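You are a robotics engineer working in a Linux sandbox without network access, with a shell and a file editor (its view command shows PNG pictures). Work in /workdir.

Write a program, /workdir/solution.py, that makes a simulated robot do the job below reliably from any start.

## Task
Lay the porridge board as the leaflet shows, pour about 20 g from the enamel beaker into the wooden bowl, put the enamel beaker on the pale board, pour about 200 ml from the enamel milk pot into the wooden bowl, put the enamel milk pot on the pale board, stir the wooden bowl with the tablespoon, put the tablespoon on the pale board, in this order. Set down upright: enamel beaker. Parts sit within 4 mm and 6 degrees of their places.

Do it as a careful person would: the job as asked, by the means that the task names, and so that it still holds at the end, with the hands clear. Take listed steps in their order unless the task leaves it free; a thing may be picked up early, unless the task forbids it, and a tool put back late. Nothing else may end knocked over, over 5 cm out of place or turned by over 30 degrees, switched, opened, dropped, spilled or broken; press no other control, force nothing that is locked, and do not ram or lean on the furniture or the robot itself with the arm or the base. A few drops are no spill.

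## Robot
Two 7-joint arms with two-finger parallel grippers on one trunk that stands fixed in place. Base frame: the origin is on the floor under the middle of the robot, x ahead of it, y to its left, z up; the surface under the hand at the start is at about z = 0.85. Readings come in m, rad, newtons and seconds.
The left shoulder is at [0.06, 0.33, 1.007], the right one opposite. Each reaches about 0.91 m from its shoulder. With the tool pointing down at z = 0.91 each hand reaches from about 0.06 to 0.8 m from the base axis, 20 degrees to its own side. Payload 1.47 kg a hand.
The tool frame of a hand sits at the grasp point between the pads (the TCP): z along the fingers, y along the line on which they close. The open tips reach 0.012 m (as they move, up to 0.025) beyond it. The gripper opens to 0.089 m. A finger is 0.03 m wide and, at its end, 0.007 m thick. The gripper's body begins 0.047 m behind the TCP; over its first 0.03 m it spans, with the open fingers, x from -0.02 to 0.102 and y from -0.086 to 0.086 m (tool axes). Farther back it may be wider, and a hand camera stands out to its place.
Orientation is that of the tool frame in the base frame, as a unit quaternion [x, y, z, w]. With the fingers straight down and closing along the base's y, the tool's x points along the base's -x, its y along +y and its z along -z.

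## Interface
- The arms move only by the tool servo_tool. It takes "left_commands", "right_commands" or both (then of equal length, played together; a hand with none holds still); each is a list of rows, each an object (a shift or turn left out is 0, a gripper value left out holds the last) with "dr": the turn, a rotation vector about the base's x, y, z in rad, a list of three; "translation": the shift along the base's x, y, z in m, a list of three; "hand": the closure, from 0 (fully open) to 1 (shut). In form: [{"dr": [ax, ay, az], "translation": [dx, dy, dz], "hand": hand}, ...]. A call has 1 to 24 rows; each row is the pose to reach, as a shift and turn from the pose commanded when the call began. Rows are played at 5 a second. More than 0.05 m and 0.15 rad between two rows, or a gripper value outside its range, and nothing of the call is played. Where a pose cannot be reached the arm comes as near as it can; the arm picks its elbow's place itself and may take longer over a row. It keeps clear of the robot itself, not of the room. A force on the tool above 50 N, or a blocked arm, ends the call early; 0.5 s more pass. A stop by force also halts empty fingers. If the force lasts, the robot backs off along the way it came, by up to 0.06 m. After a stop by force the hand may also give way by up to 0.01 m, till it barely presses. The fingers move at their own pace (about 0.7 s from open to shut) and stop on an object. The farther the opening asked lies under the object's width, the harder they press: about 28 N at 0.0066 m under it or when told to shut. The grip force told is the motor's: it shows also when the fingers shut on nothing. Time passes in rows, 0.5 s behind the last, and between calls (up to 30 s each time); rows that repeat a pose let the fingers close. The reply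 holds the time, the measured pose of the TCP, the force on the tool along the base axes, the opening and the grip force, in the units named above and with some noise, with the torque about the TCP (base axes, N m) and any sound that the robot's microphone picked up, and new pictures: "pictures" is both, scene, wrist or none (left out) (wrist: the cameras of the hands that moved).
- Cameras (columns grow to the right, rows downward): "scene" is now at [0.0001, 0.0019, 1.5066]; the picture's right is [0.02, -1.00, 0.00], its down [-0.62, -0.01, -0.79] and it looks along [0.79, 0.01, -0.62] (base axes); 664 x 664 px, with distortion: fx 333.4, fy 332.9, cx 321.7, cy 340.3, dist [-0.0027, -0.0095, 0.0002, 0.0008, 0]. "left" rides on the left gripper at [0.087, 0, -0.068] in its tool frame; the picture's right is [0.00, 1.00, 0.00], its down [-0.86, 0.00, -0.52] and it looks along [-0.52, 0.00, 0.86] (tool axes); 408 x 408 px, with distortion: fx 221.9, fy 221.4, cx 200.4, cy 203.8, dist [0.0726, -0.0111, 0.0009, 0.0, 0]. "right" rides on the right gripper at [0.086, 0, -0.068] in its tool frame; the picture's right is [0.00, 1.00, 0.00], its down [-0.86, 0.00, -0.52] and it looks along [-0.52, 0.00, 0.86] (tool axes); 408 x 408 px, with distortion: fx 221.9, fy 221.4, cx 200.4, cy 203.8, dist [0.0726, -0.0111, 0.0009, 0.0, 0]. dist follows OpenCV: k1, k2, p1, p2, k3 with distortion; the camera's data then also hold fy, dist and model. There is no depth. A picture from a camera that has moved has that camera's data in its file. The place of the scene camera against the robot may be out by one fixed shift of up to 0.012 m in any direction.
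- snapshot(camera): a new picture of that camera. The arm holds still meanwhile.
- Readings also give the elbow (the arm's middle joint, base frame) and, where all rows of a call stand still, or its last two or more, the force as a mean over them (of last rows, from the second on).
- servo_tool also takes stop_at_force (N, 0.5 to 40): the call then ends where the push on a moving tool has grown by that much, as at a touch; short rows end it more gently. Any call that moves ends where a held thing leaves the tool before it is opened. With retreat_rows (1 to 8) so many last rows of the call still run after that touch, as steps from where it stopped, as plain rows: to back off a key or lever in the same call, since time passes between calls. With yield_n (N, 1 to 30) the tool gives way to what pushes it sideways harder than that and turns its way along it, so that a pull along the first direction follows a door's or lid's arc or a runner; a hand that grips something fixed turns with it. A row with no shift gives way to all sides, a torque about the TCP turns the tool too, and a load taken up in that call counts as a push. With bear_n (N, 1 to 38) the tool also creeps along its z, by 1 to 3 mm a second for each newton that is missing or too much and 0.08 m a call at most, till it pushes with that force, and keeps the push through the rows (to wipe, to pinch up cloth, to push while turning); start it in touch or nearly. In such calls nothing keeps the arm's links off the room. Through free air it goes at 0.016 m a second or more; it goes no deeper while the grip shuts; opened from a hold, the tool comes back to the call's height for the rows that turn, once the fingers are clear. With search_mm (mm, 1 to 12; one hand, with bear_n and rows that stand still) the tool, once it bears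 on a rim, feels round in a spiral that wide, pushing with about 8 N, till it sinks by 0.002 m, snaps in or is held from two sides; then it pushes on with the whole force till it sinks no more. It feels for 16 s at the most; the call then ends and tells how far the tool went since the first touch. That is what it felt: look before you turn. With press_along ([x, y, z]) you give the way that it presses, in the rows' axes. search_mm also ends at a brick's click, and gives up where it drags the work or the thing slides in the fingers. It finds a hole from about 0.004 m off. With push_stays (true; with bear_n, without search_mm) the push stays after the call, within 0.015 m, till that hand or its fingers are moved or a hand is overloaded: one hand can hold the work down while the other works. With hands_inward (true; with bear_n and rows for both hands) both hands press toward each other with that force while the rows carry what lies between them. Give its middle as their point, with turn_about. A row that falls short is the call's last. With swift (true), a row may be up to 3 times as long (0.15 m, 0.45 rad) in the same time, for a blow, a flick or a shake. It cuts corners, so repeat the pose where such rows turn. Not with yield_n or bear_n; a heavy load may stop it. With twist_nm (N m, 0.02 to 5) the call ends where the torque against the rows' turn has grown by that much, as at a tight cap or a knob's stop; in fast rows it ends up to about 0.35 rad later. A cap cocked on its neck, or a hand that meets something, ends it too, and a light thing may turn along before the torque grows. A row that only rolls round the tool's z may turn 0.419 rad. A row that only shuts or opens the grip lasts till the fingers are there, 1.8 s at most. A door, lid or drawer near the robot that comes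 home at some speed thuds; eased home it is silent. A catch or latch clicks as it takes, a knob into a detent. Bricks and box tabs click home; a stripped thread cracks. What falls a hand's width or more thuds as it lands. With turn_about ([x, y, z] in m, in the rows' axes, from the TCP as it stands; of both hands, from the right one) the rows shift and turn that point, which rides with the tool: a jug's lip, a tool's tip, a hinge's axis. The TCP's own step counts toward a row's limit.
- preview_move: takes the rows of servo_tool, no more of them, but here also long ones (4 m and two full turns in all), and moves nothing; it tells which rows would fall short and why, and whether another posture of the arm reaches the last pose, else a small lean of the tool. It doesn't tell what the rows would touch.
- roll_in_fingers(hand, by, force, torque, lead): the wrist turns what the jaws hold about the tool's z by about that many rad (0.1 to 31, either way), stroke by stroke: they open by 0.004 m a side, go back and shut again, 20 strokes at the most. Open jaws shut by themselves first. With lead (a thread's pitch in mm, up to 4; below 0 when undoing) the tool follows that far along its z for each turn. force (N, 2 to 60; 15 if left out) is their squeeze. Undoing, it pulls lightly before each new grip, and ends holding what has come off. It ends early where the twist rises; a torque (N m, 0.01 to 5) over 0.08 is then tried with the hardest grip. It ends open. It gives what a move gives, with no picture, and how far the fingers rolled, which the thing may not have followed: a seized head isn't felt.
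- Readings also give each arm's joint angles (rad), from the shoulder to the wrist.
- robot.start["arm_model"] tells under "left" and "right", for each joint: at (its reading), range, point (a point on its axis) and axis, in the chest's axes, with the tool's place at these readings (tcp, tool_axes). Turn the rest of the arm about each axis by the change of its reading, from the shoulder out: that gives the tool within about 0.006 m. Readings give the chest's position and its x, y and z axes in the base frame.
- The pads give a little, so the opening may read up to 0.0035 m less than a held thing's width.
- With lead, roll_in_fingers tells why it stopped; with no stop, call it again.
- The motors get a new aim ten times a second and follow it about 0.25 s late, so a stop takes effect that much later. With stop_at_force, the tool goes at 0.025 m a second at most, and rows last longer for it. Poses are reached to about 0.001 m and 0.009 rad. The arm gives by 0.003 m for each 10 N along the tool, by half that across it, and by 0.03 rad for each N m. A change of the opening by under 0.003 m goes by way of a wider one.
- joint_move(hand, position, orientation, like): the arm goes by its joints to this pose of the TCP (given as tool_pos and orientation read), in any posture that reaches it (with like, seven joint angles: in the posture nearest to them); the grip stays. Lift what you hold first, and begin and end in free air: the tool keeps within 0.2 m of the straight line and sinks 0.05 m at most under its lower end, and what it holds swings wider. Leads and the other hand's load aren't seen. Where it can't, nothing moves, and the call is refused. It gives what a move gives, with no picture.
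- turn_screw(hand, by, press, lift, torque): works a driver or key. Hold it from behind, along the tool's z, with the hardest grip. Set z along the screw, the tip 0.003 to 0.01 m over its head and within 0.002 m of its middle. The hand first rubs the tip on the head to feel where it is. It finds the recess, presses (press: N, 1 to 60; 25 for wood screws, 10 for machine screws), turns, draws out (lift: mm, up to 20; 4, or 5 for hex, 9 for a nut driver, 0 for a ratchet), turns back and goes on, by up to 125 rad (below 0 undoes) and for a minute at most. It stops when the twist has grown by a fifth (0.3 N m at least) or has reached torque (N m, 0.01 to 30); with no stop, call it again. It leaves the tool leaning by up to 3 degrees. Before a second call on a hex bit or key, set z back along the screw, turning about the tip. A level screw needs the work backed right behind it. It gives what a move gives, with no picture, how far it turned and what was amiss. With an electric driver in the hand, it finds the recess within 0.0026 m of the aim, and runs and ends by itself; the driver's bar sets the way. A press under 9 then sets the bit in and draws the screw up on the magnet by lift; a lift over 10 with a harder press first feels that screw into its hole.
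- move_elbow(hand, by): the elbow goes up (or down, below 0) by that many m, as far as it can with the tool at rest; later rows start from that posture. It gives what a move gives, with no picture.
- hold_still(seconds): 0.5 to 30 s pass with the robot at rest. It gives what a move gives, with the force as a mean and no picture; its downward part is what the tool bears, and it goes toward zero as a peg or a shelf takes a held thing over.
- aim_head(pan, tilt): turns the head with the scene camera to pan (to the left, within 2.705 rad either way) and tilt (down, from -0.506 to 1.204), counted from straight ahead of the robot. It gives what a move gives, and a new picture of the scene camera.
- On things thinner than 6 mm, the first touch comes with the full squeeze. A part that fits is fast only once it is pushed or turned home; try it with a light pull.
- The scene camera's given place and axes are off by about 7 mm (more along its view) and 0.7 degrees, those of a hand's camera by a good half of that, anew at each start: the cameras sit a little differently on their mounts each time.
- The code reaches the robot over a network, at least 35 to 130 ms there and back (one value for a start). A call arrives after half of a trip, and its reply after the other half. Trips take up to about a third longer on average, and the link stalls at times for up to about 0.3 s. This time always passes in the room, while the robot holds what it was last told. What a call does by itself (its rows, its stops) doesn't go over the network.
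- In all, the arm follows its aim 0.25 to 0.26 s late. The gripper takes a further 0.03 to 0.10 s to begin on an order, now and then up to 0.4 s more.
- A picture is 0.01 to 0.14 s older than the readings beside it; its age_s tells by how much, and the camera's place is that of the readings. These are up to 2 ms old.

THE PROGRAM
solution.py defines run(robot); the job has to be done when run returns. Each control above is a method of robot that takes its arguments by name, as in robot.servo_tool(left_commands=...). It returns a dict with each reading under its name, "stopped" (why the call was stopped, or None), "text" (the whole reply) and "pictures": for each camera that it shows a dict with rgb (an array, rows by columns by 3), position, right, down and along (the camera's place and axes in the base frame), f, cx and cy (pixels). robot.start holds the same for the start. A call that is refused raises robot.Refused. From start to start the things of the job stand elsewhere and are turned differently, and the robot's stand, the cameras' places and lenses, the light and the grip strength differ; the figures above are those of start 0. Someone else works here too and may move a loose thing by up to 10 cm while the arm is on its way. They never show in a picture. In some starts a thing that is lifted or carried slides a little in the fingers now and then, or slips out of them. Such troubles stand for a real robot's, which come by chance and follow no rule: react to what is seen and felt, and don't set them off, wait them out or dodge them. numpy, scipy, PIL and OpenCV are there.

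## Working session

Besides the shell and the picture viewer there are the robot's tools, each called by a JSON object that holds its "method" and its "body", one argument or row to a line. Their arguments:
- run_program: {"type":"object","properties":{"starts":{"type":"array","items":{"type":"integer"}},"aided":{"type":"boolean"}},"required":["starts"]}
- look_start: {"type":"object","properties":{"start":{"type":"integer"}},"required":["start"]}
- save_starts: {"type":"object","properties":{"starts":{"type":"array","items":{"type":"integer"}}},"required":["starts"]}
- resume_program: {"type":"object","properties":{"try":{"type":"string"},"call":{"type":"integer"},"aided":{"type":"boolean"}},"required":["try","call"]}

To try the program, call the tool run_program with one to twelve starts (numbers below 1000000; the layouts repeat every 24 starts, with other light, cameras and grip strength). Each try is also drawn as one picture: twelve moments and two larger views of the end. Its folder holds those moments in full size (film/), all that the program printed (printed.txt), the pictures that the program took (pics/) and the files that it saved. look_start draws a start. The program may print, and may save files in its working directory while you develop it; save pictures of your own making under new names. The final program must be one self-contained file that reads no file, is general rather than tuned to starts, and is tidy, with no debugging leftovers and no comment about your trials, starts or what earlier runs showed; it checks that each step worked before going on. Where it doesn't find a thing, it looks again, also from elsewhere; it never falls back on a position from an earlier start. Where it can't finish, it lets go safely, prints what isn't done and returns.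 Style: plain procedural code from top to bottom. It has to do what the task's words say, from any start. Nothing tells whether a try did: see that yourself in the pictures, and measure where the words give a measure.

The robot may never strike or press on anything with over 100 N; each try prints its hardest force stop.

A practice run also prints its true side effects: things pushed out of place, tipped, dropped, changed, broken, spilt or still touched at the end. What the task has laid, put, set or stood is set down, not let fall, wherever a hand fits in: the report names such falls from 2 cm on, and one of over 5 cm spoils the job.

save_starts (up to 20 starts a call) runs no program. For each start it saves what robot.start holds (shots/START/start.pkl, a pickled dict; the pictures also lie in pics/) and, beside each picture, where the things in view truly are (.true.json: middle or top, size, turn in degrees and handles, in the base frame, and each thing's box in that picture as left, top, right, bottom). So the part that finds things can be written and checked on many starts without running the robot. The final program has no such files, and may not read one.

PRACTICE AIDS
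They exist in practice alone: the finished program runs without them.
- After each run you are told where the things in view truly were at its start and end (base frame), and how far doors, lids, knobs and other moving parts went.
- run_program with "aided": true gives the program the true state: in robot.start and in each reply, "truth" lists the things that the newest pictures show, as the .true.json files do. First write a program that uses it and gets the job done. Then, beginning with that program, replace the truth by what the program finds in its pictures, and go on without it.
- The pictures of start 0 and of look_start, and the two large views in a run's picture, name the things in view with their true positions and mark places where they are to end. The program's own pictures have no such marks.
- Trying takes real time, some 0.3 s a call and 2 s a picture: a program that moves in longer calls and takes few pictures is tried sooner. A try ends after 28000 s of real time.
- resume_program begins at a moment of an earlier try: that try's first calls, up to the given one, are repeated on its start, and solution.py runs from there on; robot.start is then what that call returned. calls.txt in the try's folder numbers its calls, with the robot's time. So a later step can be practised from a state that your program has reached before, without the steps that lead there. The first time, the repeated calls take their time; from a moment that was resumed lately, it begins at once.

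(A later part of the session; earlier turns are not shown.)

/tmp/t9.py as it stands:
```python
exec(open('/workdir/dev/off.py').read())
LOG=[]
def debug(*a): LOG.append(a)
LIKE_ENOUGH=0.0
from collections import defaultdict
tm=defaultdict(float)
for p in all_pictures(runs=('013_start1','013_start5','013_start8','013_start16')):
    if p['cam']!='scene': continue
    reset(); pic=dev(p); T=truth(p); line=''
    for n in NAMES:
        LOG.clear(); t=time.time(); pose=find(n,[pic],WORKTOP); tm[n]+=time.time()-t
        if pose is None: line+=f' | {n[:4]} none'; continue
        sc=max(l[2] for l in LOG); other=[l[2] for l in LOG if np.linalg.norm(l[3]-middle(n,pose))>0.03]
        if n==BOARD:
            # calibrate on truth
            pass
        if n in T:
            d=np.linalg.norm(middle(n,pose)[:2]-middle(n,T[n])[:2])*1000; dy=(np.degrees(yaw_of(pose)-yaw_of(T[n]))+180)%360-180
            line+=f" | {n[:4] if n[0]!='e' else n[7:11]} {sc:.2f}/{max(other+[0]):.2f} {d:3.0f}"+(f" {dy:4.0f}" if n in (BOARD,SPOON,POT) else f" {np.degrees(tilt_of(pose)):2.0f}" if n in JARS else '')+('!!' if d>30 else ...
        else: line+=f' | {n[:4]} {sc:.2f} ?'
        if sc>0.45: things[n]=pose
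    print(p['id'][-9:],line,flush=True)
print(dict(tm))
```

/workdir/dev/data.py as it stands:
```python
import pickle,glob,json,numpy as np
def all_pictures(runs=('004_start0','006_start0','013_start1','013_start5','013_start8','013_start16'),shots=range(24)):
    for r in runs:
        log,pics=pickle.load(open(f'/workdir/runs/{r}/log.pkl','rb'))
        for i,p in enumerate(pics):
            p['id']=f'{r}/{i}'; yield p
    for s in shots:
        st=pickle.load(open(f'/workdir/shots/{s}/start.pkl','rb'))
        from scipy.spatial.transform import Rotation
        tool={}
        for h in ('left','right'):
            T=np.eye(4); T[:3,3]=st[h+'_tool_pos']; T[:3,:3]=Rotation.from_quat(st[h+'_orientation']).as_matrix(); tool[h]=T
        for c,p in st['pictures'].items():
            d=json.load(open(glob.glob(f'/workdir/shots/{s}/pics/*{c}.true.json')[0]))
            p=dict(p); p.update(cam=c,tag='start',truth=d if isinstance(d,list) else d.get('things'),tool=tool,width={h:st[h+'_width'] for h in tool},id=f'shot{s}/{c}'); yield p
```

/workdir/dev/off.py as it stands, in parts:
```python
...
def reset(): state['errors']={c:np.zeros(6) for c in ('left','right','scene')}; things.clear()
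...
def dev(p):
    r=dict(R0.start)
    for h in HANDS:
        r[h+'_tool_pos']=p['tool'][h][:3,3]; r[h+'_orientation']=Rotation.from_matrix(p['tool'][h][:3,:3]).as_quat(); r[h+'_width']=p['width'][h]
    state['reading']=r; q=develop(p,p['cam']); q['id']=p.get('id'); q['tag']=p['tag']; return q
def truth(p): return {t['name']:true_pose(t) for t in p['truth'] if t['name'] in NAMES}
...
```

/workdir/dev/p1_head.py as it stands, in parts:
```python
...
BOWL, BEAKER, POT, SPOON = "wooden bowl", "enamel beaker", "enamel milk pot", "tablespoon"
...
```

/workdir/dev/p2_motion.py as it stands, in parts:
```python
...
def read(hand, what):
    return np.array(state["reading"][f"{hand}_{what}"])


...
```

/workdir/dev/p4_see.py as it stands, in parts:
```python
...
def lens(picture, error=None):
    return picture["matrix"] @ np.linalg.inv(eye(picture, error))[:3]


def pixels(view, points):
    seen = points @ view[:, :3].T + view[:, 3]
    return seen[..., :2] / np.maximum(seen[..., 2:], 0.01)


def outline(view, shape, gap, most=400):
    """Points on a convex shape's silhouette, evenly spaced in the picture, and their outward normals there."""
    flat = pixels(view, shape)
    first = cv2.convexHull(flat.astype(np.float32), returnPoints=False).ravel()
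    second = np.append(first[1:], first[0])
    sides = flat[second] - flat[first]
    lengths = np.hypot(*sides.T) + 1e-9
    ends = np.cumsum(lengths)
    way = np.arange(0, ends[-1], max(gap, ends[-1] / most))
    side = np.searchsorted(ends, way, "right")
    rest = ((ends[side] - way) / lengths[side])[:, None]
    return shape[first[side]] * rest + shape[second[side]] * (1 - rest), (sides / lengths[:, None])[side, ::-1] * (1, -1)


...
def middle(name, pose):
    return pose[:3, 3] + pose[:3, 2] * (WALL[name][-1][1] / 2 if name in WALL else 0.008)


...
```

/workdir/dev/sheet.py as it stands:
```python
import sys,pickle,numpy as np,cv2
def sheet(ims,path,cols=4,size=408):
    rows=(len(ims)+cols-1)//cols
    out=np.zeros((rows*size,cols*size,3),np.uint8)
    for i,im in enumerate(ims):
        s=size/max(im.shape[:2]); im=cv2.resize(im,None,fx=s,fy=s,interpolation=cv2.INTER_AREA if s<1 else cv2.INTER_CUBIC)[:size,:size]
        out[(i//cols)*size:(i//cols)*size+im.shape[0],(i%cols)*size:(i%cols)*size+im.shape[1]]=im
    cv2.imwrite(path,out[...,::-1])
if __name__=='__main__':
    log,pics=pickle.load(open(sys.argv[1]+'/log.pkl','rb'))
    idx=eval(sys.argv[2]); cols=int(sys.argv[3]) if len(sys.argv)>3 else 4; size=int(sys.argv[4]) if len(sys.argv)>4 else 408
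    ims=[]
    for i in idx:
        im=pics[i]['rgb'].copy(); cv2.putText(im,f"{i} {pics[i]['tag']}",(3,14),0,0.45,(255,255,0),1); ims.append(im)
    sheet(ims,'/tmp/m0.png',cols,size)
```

```bash
cd /workdir; python3 - <<'EOF'
s=open('/workdir/dev/p4_see.py').read()
s=s.replace("way = np.arange(0, ends[-1], max(gap, ends[-1] / most))","way = np.linspace(0, ends[-1], int(np.clip(ends[-1] / gap, 4, most)), endpoint=False)")
open('/workdir/dev/p4_see.py','w').write(s)
EOF
python3 /tmp/t9.py
```

```text
_start1/0  | porr 0.95/0.50  13    0 | pale 0.85/0.76  11 | wood 0.66/0.53  25 | milk 0.82/0.54  15 -150 | rasp 0.89/0.89  11 20 | haze 0.85/0.83  34 75!! | enam none | tabl 0.85/0.83  16   -1
_start5/0  | porr 0.95/0.00   7    0 | pale 0.89/0.79  11 | wood 0.81/0.48  23 | milk 0.82/0.56   7    1 | rasp 0.85/0.81   8 87 | haze 0.85/0.84   9  8 | enam none | tabl 0.81/0.78 316  101!!
_start8/0  | porr 0.97/0.45  15    0 | pale 0.93/0.61  15 | wood 0.73/0.00  32!! | milk 0.81/0.53  19   -1 | rasp 0.96/0.92  17  0 | haze 0.54/0.50 266 90!! | beak 0.44/0.26  18 | tabl 0.84/0.83 370 -110!!
start16/0  | porr 0.97/0.43  14    1 | pale 0.90 ? | wood 0.65/0.59  17 | milk 0.72/0.54  12    1 | rasp 0.93/0.91  16  0 | haze 0.93/0.82  17  0 | beak 0.48/0.45  99!! | tabl 0.83/0.75 358   16!!
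ot0/scene  | porr 0.97/0.00  11   -1 | pale 0.82/0.71  11 | wood 0.74/0.53  11 | milk 0.84/0.54  13   -0 | rasp 0.92/0.91  11  0 | haze 0.83/0.78  13  0 | enam none | tabl 0.84/0.81 296  -89!!
ot1/scene  | porr 0.97/0.43  14    0 | pale 0.82/0.78  12 | wood 0.62/0.50   8 | milk 0.81/0.54  16 -150 | rasp 0.95/0.83  13  0 | haze 0.89/0.77  17 18 | enam none | tabl 0.82/0.79  18   -1
ot2/scene  | porr 0.98/0.00  16    0 | pale 0.88/0.78  16 | wood 0.82/0.52  14 | milk 0.86/0.48  17   -0 | rasp 0.91/0.87  49 88!! | haze 0.87/0.79  13  0 | enam none | tabl 0.89/0.73  19   -1
ot3/scene  | porr 0.96/0.00   2    0 | pale 0.89/0.78   8 | wood 0.64/0.50   8 | milk 0.82/0.52   1   -1 | rasp 0.96/0.92   8  0 | haze 0.84/0.82   4  0 | enam none | tabl 0.83/0.82 905  -94!!
ot4/scene  | porr 0.96/0.49  13    1 | pale 0.90/0.79  11 | wood 0.62/0.00  11 | milk 0.78/0.54  16  178 | rasp 0.93/0.90  15  0 | haze 0.94/0.80  15  0 | enam none | tabl 0.88/0.76 319  105!!
ot5/scene  | porr 0.95/0.44   6    0 | pale 0.90/0.78  11 | wood 0.83/0.45  22 | milk 0.80/0.55   7    1 | rasp 0.89/0.78   9 89 | haze 0.88/0.77  10  7 | enam none | tabl 0.78/0.78 909  -80!!
ot6/scene  | porr 0.98/0.00  17   -0 | pale 0.80/0.77  94!! | wood 0.77/0.63  30 | milk 0.65/0.53  17   -2 | rasp 0.90/0.89  21 14 | haze 0.89/0.77  22  0 | enam none | tabl 0.82/0.77 818  -82!!
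ot7/scene  | porr 0.98/0.00  19   -0 | pale 0.87/0.00  28 | wood 0.88/0.47  26 | milk 0.92/0.53  16  180 | rasp 0.96/0.95  27 19 | haze 0.94/0.84  34  0!! | enam none | tabl 0.84/0.84  11   -2
ot8/scene  | porr 0.76/0.60  15    0 | pale 0.85/0.82  15 | wood 0.72/0.63  34!! | milk 0.69/0.52  20 -100 | rasp 0.94/0.87  14 11 | haze 0.57/0.54 383 94!! | enam none | tabl 0.82/0.80 907 -106!!
ot9/scene  | porr 0.93/0.00  21   -0 | pale 0.91/0.00  32!! | wood 0.63/0.48  30!! | milk 0.77/0.55  26   -1 | rasp 0.87/0.86  18  0 | haze 0.72/0.69  32  8!! | enam none | tabl 0.78/0.77 284   83!!
t10/scene  | porr 0.98/0.00  11    1 | pale 0.87/0.78  16 | wood 0.61/0.46  11 | milk 0.73/0.57  13    2 | rasp 0.64/0.57 433 92!! | haze 0.87/0.85  17  8 | enam none | tabl 0.79/0.79 393   82!!
t11/scene  | porr 0.95/0.00  16    0 | pale 0.86/0.70  21 | wood 0.80/0.00  34!! | milk 0.85/0.54  16 -173 | rasp 0.89/0.88  79 81!! | haze 0.88/0.75  19  0 | enam none | tabl 0.82/0.71 410  -74!!
t12/scene  | porr 0.98/0.45  17   -0 | pale 0.86/0.70  20 | wood 0.80/0.00  16 | milk 0.88/0.51  17   -3 | rasp 0.92/0.92  45 84!! | haze 0.93/0.83  21  8 | enam none | tabl 0.86/0.84  18   -1
t13/scene  | porr 0.84/0.56  19    0 | pale 0.87/0.80  35!! | wood 0.79/0.55  10 | milk 0.82/0.54  20    0 | rasp 0.90/0.89  38  8!! | haze 0.80/0.67  20 98 | beak 0.48/0.00 209!! | tabl 0.83/0.79 335  -88!!
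t14/scene  | porr 0.97/0.00  13    0 | pale 0.82/0.79  21 | wood 0.76/0.53  38!! | milk 0.86/0.54  11    1 | rasp 0.95/0.88  16  0 | haze 0.90/0.00  18  8 | enam none | tabl 0.82/0.79 325  -98!!
t15/scene  | porr 0.95/0.46  11   -0 | pale 0.82/0.73  16 | wood 0.63/0.52  10 | milk 0.82/0.53  16  154 | rasp 0.97/0.83  28 53 | haze 0.93/0.83  17  0 | enam none | tabl 0.86/0.82 317  -94!!
t16/scene  | porr 0.97/0.48  13    1 | pale 0.73 ? | wood 0.58/0.55  17 | milk 0.78/0.54  11    1 | rasp 0.95/0.93  16  0 | haze 0.89/0.79  16  0 | enam none | tabl 0.82/0.00 342 -175!!
t17/scene  | porr 0.89/0.47  12   -0 | pale 0.76/0.73  31!! | wood 0.79/0.00   4 | milk 0.80/0.55  16 -175 | rasp 0.80/0.72  37 73!! | haze 0.69/0.68  19 87 | enam none | tabl 0.84/0.78 297   87!!
t18/scene  | porr 0.94/0.49   6    1 | pale 0.80/0.78   8 | wood 0.70/0.53  10 | milk 0.81/0.58   7    3 | rasp 0.87/0.87  10 14 | haze 0.93/0.88   2  8 | enam none | tabl 0.82/0.82  14    2
t19/scene  | porr 0.96/0.00   4    1 | pale 0.78/0.74   5 | wood 0.79/0.70   1 | milk 0.86/0.53   6    1 | rasp 0.90/0.00  36 74!! | haze 0.86/0.82   4  0 | enam none | tabl 0.89/0.83  10   -1
t20/scene  | porr 0.96/0.53  27   -0 | pale 0.84/0.78  32!! | wood 0.80/0.51  40!! | milk 0.83/0.56  28   -2 | rasp 0.82/0.82  71 83!! | haze 0.60/0.57  46 104!! | enam none | tabl 0.84/0.82 362  100!!
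t21/scene  | porr 0.86/0.52  12   -1 | pale 0.82/0.79   9 | wood 0.60/0.52  13 | milk 0.78/0.54  10    0 | rasp 0.74/0.67  36 84!! | haze 0.79/0.00  43 86!! | enam none | tabl 0.81/0.76 359  104!!
t22/scene  | porr 0.93/0.00   9   -0 | pale 0.91/0.80  16 | wood 0.76/0.43   6 | milk 0.83/0.54  12   19 | rasp 0.76/0.73  14  7 | haze 0.80/0.77  16  0 | enam none | tabl 0.86/0.83  15   -0
t23/scene  | porr 0.92/0.56   8   -1 | pale 0.84/0.75   5 | wood 0.75/0.57  15 | milk 0.75/0.55  12   -0 | rasp 0.94/0.89   5  0 | haze 0.87/0.79   6 10 | enam none | tabl 0.82/0.80 858  105!!
{'porridge board': 80.09461188316345, 'pale board': 28.51023292541504, 'wooden bowl': 4.149493932723999, 'enamel milk pot': 6.128093242645264, 'raspberry jar': 13.023524522781372, 'hazelnut jar': 20.13682794570923, 'enamel beaker': 0.4735550880432129, 'tablespoon': 139.21075654029846}
```

```bash
cd /workdir; cat > /tmp/t10.py <<'EOF'
exec(open('/workdir/dev/off.py').read())
P=[p for p in all_pictures(runs=('013_start5','013_start8'),shots=(3,)) if p['cam']=='scene']
rows=[]
for p in P:
    reset(); pic=dev(p); T=truth(p); c=pixels(lens(pic),np.array([0.65,-0.05,0.87])).astype(int)
    sl=np.s_[c[1]-70:c[1]+70,c[0]-170:c[0]+170]
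    ims=[np.clip(pic['rgb'],0,255).astype(np.uint8)[sl]]
    L=pic['layers']; ix=LAYERS.index
    ims.append(np.dstack([L[ix('orange')],L[ix('light')]//2,L[ix('blue')]])[sl]); ims.append(np.dstack([L[ix('steel')],L[len(LAYERS)],L[len(LAYERS)+3]])[sl])
    rows.append(np.hstack(ims))
    lg=np.log(pic['rgb']+8); a=lg[...,0]-lg[...,2]
    sp=np.rint(pixels(lens(pic),middle(BEAKER,T[BEAKER])+[0,0,0.042])).astype(int); print(np.round(100*(a[sp[1]-12:sp[1]+13,sp[0]-15:sp[0]+16:1]-np.median(a))).astype(int)[::2,::2])
out=np.vstack(rows); cv2.imwrite('/tmp/m0.png',cv2.resize(out,None,fx=1.9,fy=1.9,interpolation=cv2.INTER_CUBIC)[...,::-1])
EOF
python3 /tmp/t10.py
```

```text
[[34 36 38 40 37 30 27 30 36 15  7  6  6 12 33 42]
 [11 16 20 23 26 28 28 31 21  8  6  6  7 13 33 37]
 [ 6  6  5  5  5  7  6  6  6  4  5  6  8 13 32 36]
 [ 6  4  2  3  7  8  7  6  5  2  3  5  7 11 25 30]
 [ 5  2  2  8 11 12 11 10  8  5  2  4  6  7  8  8]
 [ 5  2  0  9 11 13 12 11 10  7  4  3  6  6  6  7]
 [ 6  4  0  3  8 11 13 11 10  7  4  3  6  6  6  7]
 [ 6  5  4  2 -1  2  5  5  5  4  2  2  4  3  3  4]
 [ 4  5  6  5  2  1  1  0  2  2  1 -1  0 -2 -1 -2]
 [ 1  4  6  6  5  5  6  7  7  5  1 -2 -2 -3 -2 -3]
 [ 1  4  6  7  7  7  8  8  8  5  1 -1 -2 -2 -2 -2]
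 [ 2  5  6  7  7  7  7  7  7  4 -1 -1 -1 -1  0 -1]
 [ 3  5  6  6  7  8  7  6  6  2 -1 -1 -1 -1  0  0]]
[[ 37  34  33  34  34  35  36  38  39  41  56  64  65  57  41  36]
 [ 32  34  34  36  39  39  39  39  39  39  32  41  42  37  39  32]
 [ 13  18  25  30  33  34  36  37  39  38  29  24  26  35  35  15]
 [  5   6   6   7  10  14  21  28  33  35  34  35  35  36  26   7]
 [  4   3   1   1   1   0   0   1   6  14  22  31  31  29  11   5]
 [  2  -5  -1   6   6   3   1  -3  -5  -1   4   8   9   8   6   5]
 [ -2   4  12  13  12   8   6   4   1  -3  -3   4   6   5   5   5]
 [ -2  12  15  14  12   9   8   6   5   2  -5   0   5   5   5   5]
 [ -5  12  15  13  11   9   8   6   6   4  -3  -3   5   6   5   5]
 [ -3   3  12  12  11   9   7   7   6   3  -4  -1   5   5   5   5]
 [  2  -3  -7   2   7   6   5   4   3   0  -3   3   5   4   5   5]
 [  4   3  -2 -11 -12 -13 -10  -5  -1   3   4   2   2   2   2   2]
 [  4   4   4   2   1   1   3   9  12  11   3  -3  -3  -3  -3  -3]]
[[39 36 44 38 40 40 17  5  5  6  8 29 39 50 56 56]
 [39 28 26 28 38 30  7  5  5  6  9 31 37 46 53 55]
 [38 37 38 35 31 11  3  3  3  4  7 27 35 41 47 54]
 [22 26 26 15  6  5  6  6  5  3  3 12 25 33 39 44]
 [ 6  6  2 -4  3  9 11 11 10  8  6  3  5 20 34 38]
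 [ 6  4 -3  1  9 11 13 13 14 13  9  7  2  2 18 22]
 [ 5  3 -3  2 10 11 12 14 14 15 12 10  5  1  3  6]
 [ 6  5 -1 -2  7 11 14 15 14 14 13 12  6  2  4  5]
 [ 6  6  1 -1 -1  6 12 14 14 13 11  7  3  3  5  6]
 [ 6  6  2  2  1  1  2  2  3  2  1  1  2  5  6  6]
 [ 5  5  2  4  5  5  4  3  3  3  4  5  5  3  2  2]
 [ 1  3  2  4  7  8  8  8  9 10 10  9  5  0 -1 -1]
 [ 1  3  3  5  7  9  9  9 10 11 10 10  4  1  0 -1]]
```

View /tmp/m0.png

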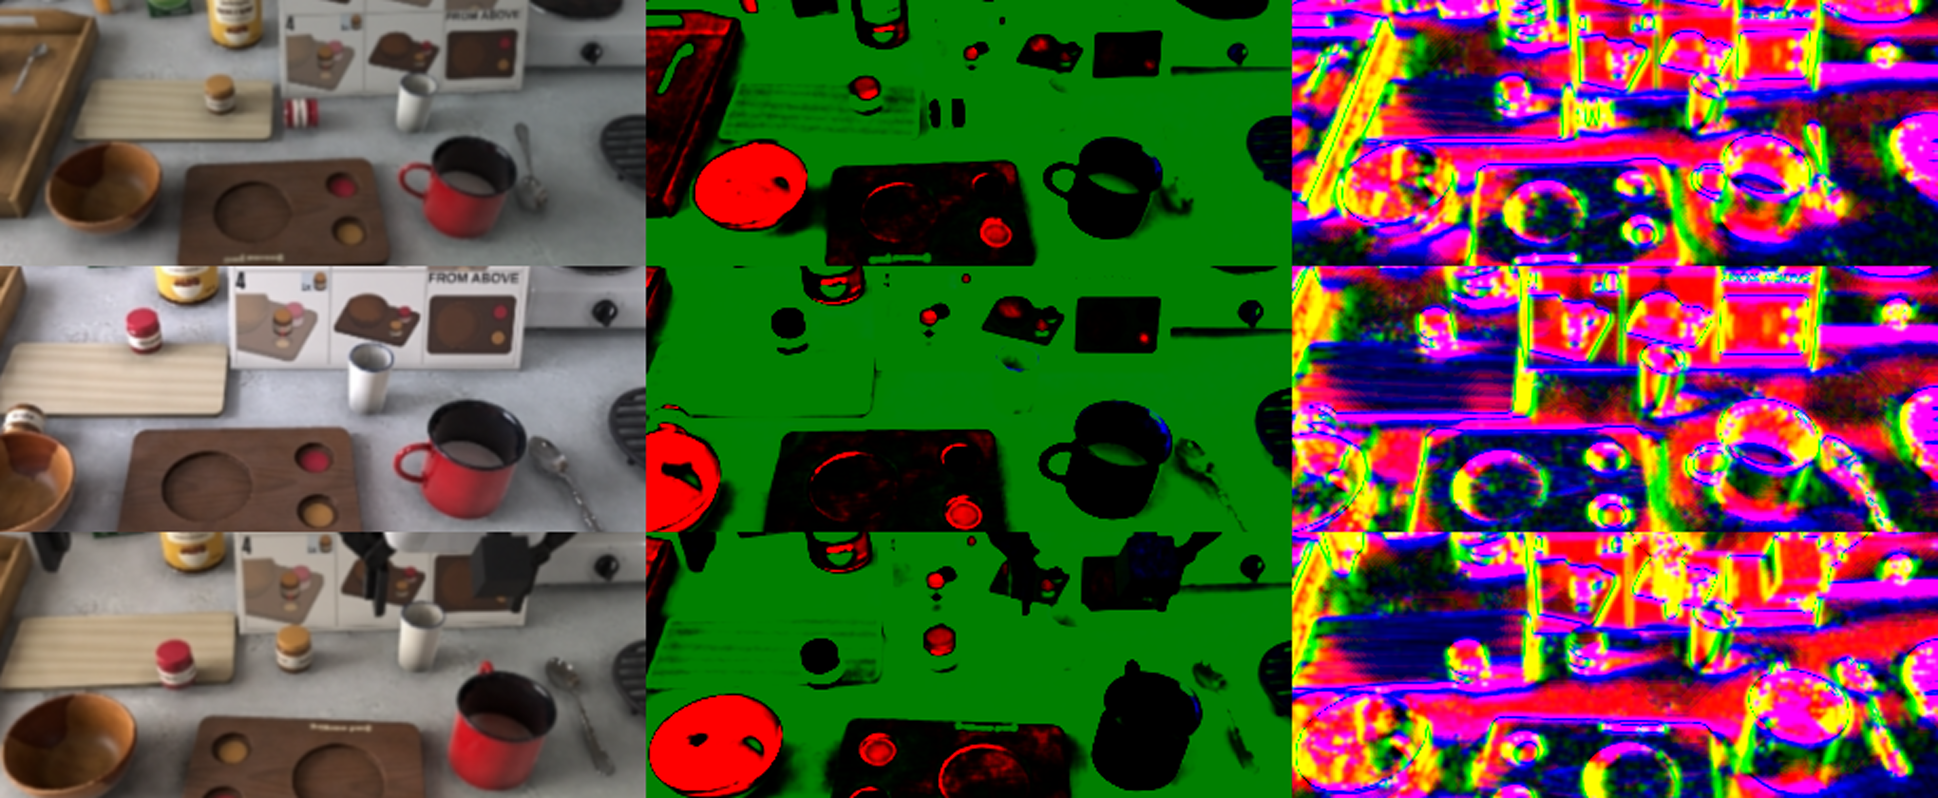

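```bash
cd /workdir && wc -l dev/*.py && cat dev/p1_head.py dev/p2_motion.py
```

```text
   84 dev/base.py
   15 dev/data.py
   26 dev/dbg.py
   34 dev/e1.py
   30 dev/e2.py
   46 dev/e3.py
   82 dev/e4.py
   18 dev/e5.py
   30 dev/e6.py
   31 dev/e7.py
   27 dev/e8.py
   28 dev/off.py
  116 dev/p1_head.py
  119 dev/p2_motion.py
  154 dev/p3_plan.py
  289 dev/p4_see.py
  131 dev/p5_find.py
   15 dev/sheet.py
   92 dev/vis.py
 1367 total
"""Lay the porridge board, pour from the beaker and the milk pot, stir, and clear the tools away."""
import cv2
import numpy as np
from scipy.spatial.transform import Rotation

TABLE = 0.85
UP = np.array([0.0, 0.0, 1.0])
HANDS = ("left", "right")
SIDE = {"left": 1.0, "right": -1.0}
OPEN = 0.089
GRAM = 0.00981

BOARD, PALE = "porridge board", "pale board"
BOWL, BEAKER, POT, SPOON = "wooden bowl", "enamel beaker", "enamel milk pot", "tablespoon"
RASPBERRY, HAZELNUT = "raspberry jar", "hazelnut jar"
JARS = (RASPBERRY, HAZELNUT)

# Length, width, thickness and corner radius of the two boards.
SLAB = {BOARD: (0.28, 0.19, 0.016, 0.019), PALE: (0.32, 0.15, 0.011, 0.01)}
# The leaflet's parts in their order, each with the middle of its recess in the board's frame.
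RECESS = {BOWL: (-0.04, 0.0, 0.007), RASPBERRY: (0.092, 0.042, 0.007), HAZELNUT: (0.092, -0.042, 0.007)}
# Outer wall of each round thing as (radius, height), from the foot to the top.
JAR_WALL = ((0.022, 0.0), (0.024, 0.003), (0.024, 0.03), (0.0236, 0.042), (0.0225, 0.052))
WALL = {
    BOWL: ((0.038, 0.0), (0.051, 0.01), (0.063, 0.025), (0.0717, 0.04), (0.076, 0.055), (0.0757, 0.063)),
    BEAKER: ((0.0225, 0.0), (0.0275, 0.085)),
    POT: ((0.046, 0.0), (0.051, 0.006), (0.052, 0.094), (0.055, 0.098)),
    RASPBERRY: JAR_WALL,
    HAZELNUT: JAR_WALL,
}

WORKTOP = ((0.22, -0.55), (0.84, 0.55))
LIKE_ENOUGH = 0.5

state = {}
things = {}


class Trouble(Exception):
    """A step cannot be finished."""


# ---------------------------------------------------------------- geometry


def shift(x, y=None, z=None):
    """Pose of a pure shift, from a vector or from three numbers."""
    pose = np.eye(4)
    pose[:3, 3] = x if y is None else (x, y, z)
    return pose


def turn(x, y=None, z=None):
    """Pose of a pure turn, from a rotation vector or from its three parts."""
    pose = np.eye(4)
    pose[:3, :3] = cv2.Rodrigues(np.array(x if y is None else (x, y, z), float))[0]
    return pose


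def turn_between(a, b):
    """Rotation vectors, in the base frame, that take poses a to poses b."""
    matrix = b[..., :3, :3] @ np.swapaxes(a[..., :3, :3], -1, -2)
    return Rotation.from_matrix(matrix.reshape(-1, 3, 3)).as_rotvec().reshape(matrix.shape[:-1])


def moved(pose, points):
    return np.asarray(points) @ np.swapaxes(pose[..., :3, :3], -1, -2) + pose[..., None, :3, 3]


def standing(x, y, z, yaw=0.0):
    return shift(x, y, z) @ turn(0, 0, yaw)


def yaw_of(pose):
    return np.arctan2(pose[1, 0], pose[0, 0])


def tilt_of(pose):
    return np.arccos(np.clip(pose[2, 2], -1, 1))


def apart(a, b):
    return np.linalg.norm(a[:2, 3] - b[:2, 3])


def pointing(yaw, lean=0.0):
    """Tool turned down, its camera toward yaw and its fingers leaning that way."""
    return turn(0, 0, yaw) @ turn(0, -lean, 0) @ turn(np.pi, 0, 0)


def degrees(*values):
    return np.radians(np.hstack(values))


def ring(radius, z, count=48):
    angle = np.arange(count) * 2 * np.pi / count
    return np.c_[radius * np.cos(angle), radius * np.sin(angle), np.full(count, z)]


def between(ways, step, swing):
    """Poses along each way (ways: n x waypoints x 4 x 4), without its first, and the leg of each."""
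    poses, legs = [], []
    for leg in range(ways.shape[1] - 1):
        a, b = ways[:, leg], ways[:, leg + 1]
        line, twist = b[:, :3, 3] - a[:, :3, 3], turn_between(a, b)
        length = max(np.linalg.norm(line, axis=1).max() / step, np.linalg.norm(twist, axis=1).max() / swing)
        count = max(1, int(np.ceil(length)))
        for part in np.arange(1, count + 1) / count:
            pose = a.copy()
            pose[:, :3, :3] = Rotation.from_rotvec(twist * part).as_matrix() @ a[:, :3, :3]
            pose[:, :3, 3] += line * part
            poses.append(pose)
            legs.append(leg)
    return np.stack(poses, 1), np.array(legs)


# ---------------------------------------------------------------- readings and moves


def call(control, **arguments):
    state["reading"] = getattr(state["robot"], control)(**arguments)
    return state["reading"]


def read(hand, what):
    return np.array(state["reading"][f"{hand}_{what}"])


def tool(hand):
    pose = shift(read(hand, "tool_pos"))
    pose[:3, :3] = Rotation.from_quat(read(hand, "orientation")).as_matrix()
    return pose


def closure(width):
    return float(np.clip(1 - width / OPEN, 0, 1))


def move(hand, way, step=0.04, swing=0.13, width=None, **options):
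    """Lead the tool through the poses of way; tell whether it came to the last one."""
    poses = between(np.array([[tool(hand), *way]]), step, swing)[0][0]
    for first in range(0, len(poses), 24):
        begin = tool(hand)
        part = poses[first:first + 24]
        rows = [{"translation": (p[:3, 3] - begin[:3, 3]).tolist(), "dr": turn_between(begin, p).tolist()} for p in part]
        if width is not None:
            rows[0]["hand"] = closure(width)
        reply = call("servo_tool", **{f"{hand}_commands": rows}, **options)
        end = tool(hand)
        off = np.linalg.norm(end[:3, 3] - part[-1, :3, 3]) + 0.1 * np.linalg.norm(turn_between(end, part[-1]))
        if reply["stopped"] or off > 0.009:
            debug("move ended", hand, reply["stopped"], off, read(hand, "joint angles"))
            return False
    return True


def set_fingers(hand, width):
    call("servo_tool", **{f"{hand}_commands": [{"hand": closure(width)}] * 2})
    return float(read(hand, "width"))


def weigh(hand, seconds):
    """Grams that hang on the tool, as a mean over so many seconds."""
    count = int(np.ceil(seconds / 30))
    forces = [call("hold_still", seconds=seconds / count)[f"{hand}_mean force"][2] for _ in range(count)]
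    return -float(np.mean(forces)) / GRAM


# ---------------------------------------------------------------- arm model


def chain(hand, joints):
    """Tool poses, and a point on and the direction of each joint's axis, for n x 7 joint angles."""
    model = state["arms"][hand]
    link = np.tile(state["chest"], (len(joints), 1, 1))
    points, axes = [], []
    for index in range(7):
        point, axis = np.array(model["point"][index]), np.array(model["axis"][index])
        axis /= np.linalg.norm(axis)
        points.append(link[:, :3, :3] @ point + link[:, :3, 3])
        axes.append(link[:, :3, :3] @ axis)
        cross = np.cross(np.eye(3), axis)
        angle = (joints[:, index] - model["at"][index])[:, None, None]
        joint = np.tile(np.eye(4), (len(joints), 1, 1))
        joint[:, :3, :3] += np.sin(angle) * cross + (1 - np.cos(angle)) * (cross @ cross)
        joint[:, :3, 3] = point - joint[:, :3, :3] @ point
        link = link @ joint
    end = shift(model["tcp"])
    end[:3, :3] = np.transpose(model["tool_axes"])
    return link @ end, np.stack(points, 1), np.stack(axes, 1)


def follow(hand, joints, poses):
    """Joint angles, misses and joint places as the arm follows n x k poses with the least joint motion."""
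    low, high = np.transpose(state["arms"][hand]["range"])
    joints = np.tile(joints, (len(poses), 1))
    trail, misses, places = [], [], []
    for goal in np.swapaxes(poses, 0, 1):
        for attempt in range(4):
            pose, points, axes = chain(hand, joints)
            twist = 0.5 * np.cross(pose[:, :3, :3], goal[:, :3, :3], axis=1).sum(2)
            error = np.c_[goal[:, :3, 3] - pose[:, :3, 3], 0.3 * twist]
            if attempt < 3:
                lever = np.concatenate([np.cross(axes, pose[:, None, :3, 3] - points), 0.3 * axes], 2)
                normal = np.swapaxes(lever, 1, 2) @ lever + 1e-4 * np.eye(6)
                change = (lever @ np.linalg.solve(normal, error[..., None]))[..., 0]
                joints = np.clip(joints + np.clip(change, -0.3, 0.3), low, high)
        trail.append(joints)
        misses.append(np.linalg.norm(error, axis=1))
        places.append(points)
    return np.stack(trail, 1), np.stack(misses, 1), np.stack(places, 1)


def rest_posture(hand):
    """Joint angles with the elbow up and the hand high beside the work, out of the head camera's view."""
    return np.array([-0.45, -0.9, 0.0, 2.2, 0.0, 1.5, -0.45])


def rest(hand):
    """Raise the hand, draw it back, and put the arm into its resting posture."""
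    posture = rest_posture(hand)
    if np.abs(read(hand, "joint angles") - posture).max() < 0.15:
        return
    goal = chain(hand, posture[None])[0][0]
    pose = tool(hand)
    if pose[0, 3] > 0.42 or pose[2, 3] < 1.1:
        clear = pose.copy()
        clear[2, 3] = max(pose[2, 3], 1.04)
        back = pose.copy()
        back[:3, 3] = (min(pose[0, 3], 0.4), 0.7 * pose[1, 3] + 0.3 * goal[1, 3], 1.14)
        move(hand, [clear, back])
    call("joint_move", hand=hand, position=goal[:3, 3].tolist(),
         orientation=Rotation.from_matrix(goal[:3, :3]).as_quat().tolist(), like=posture.tolist())
```

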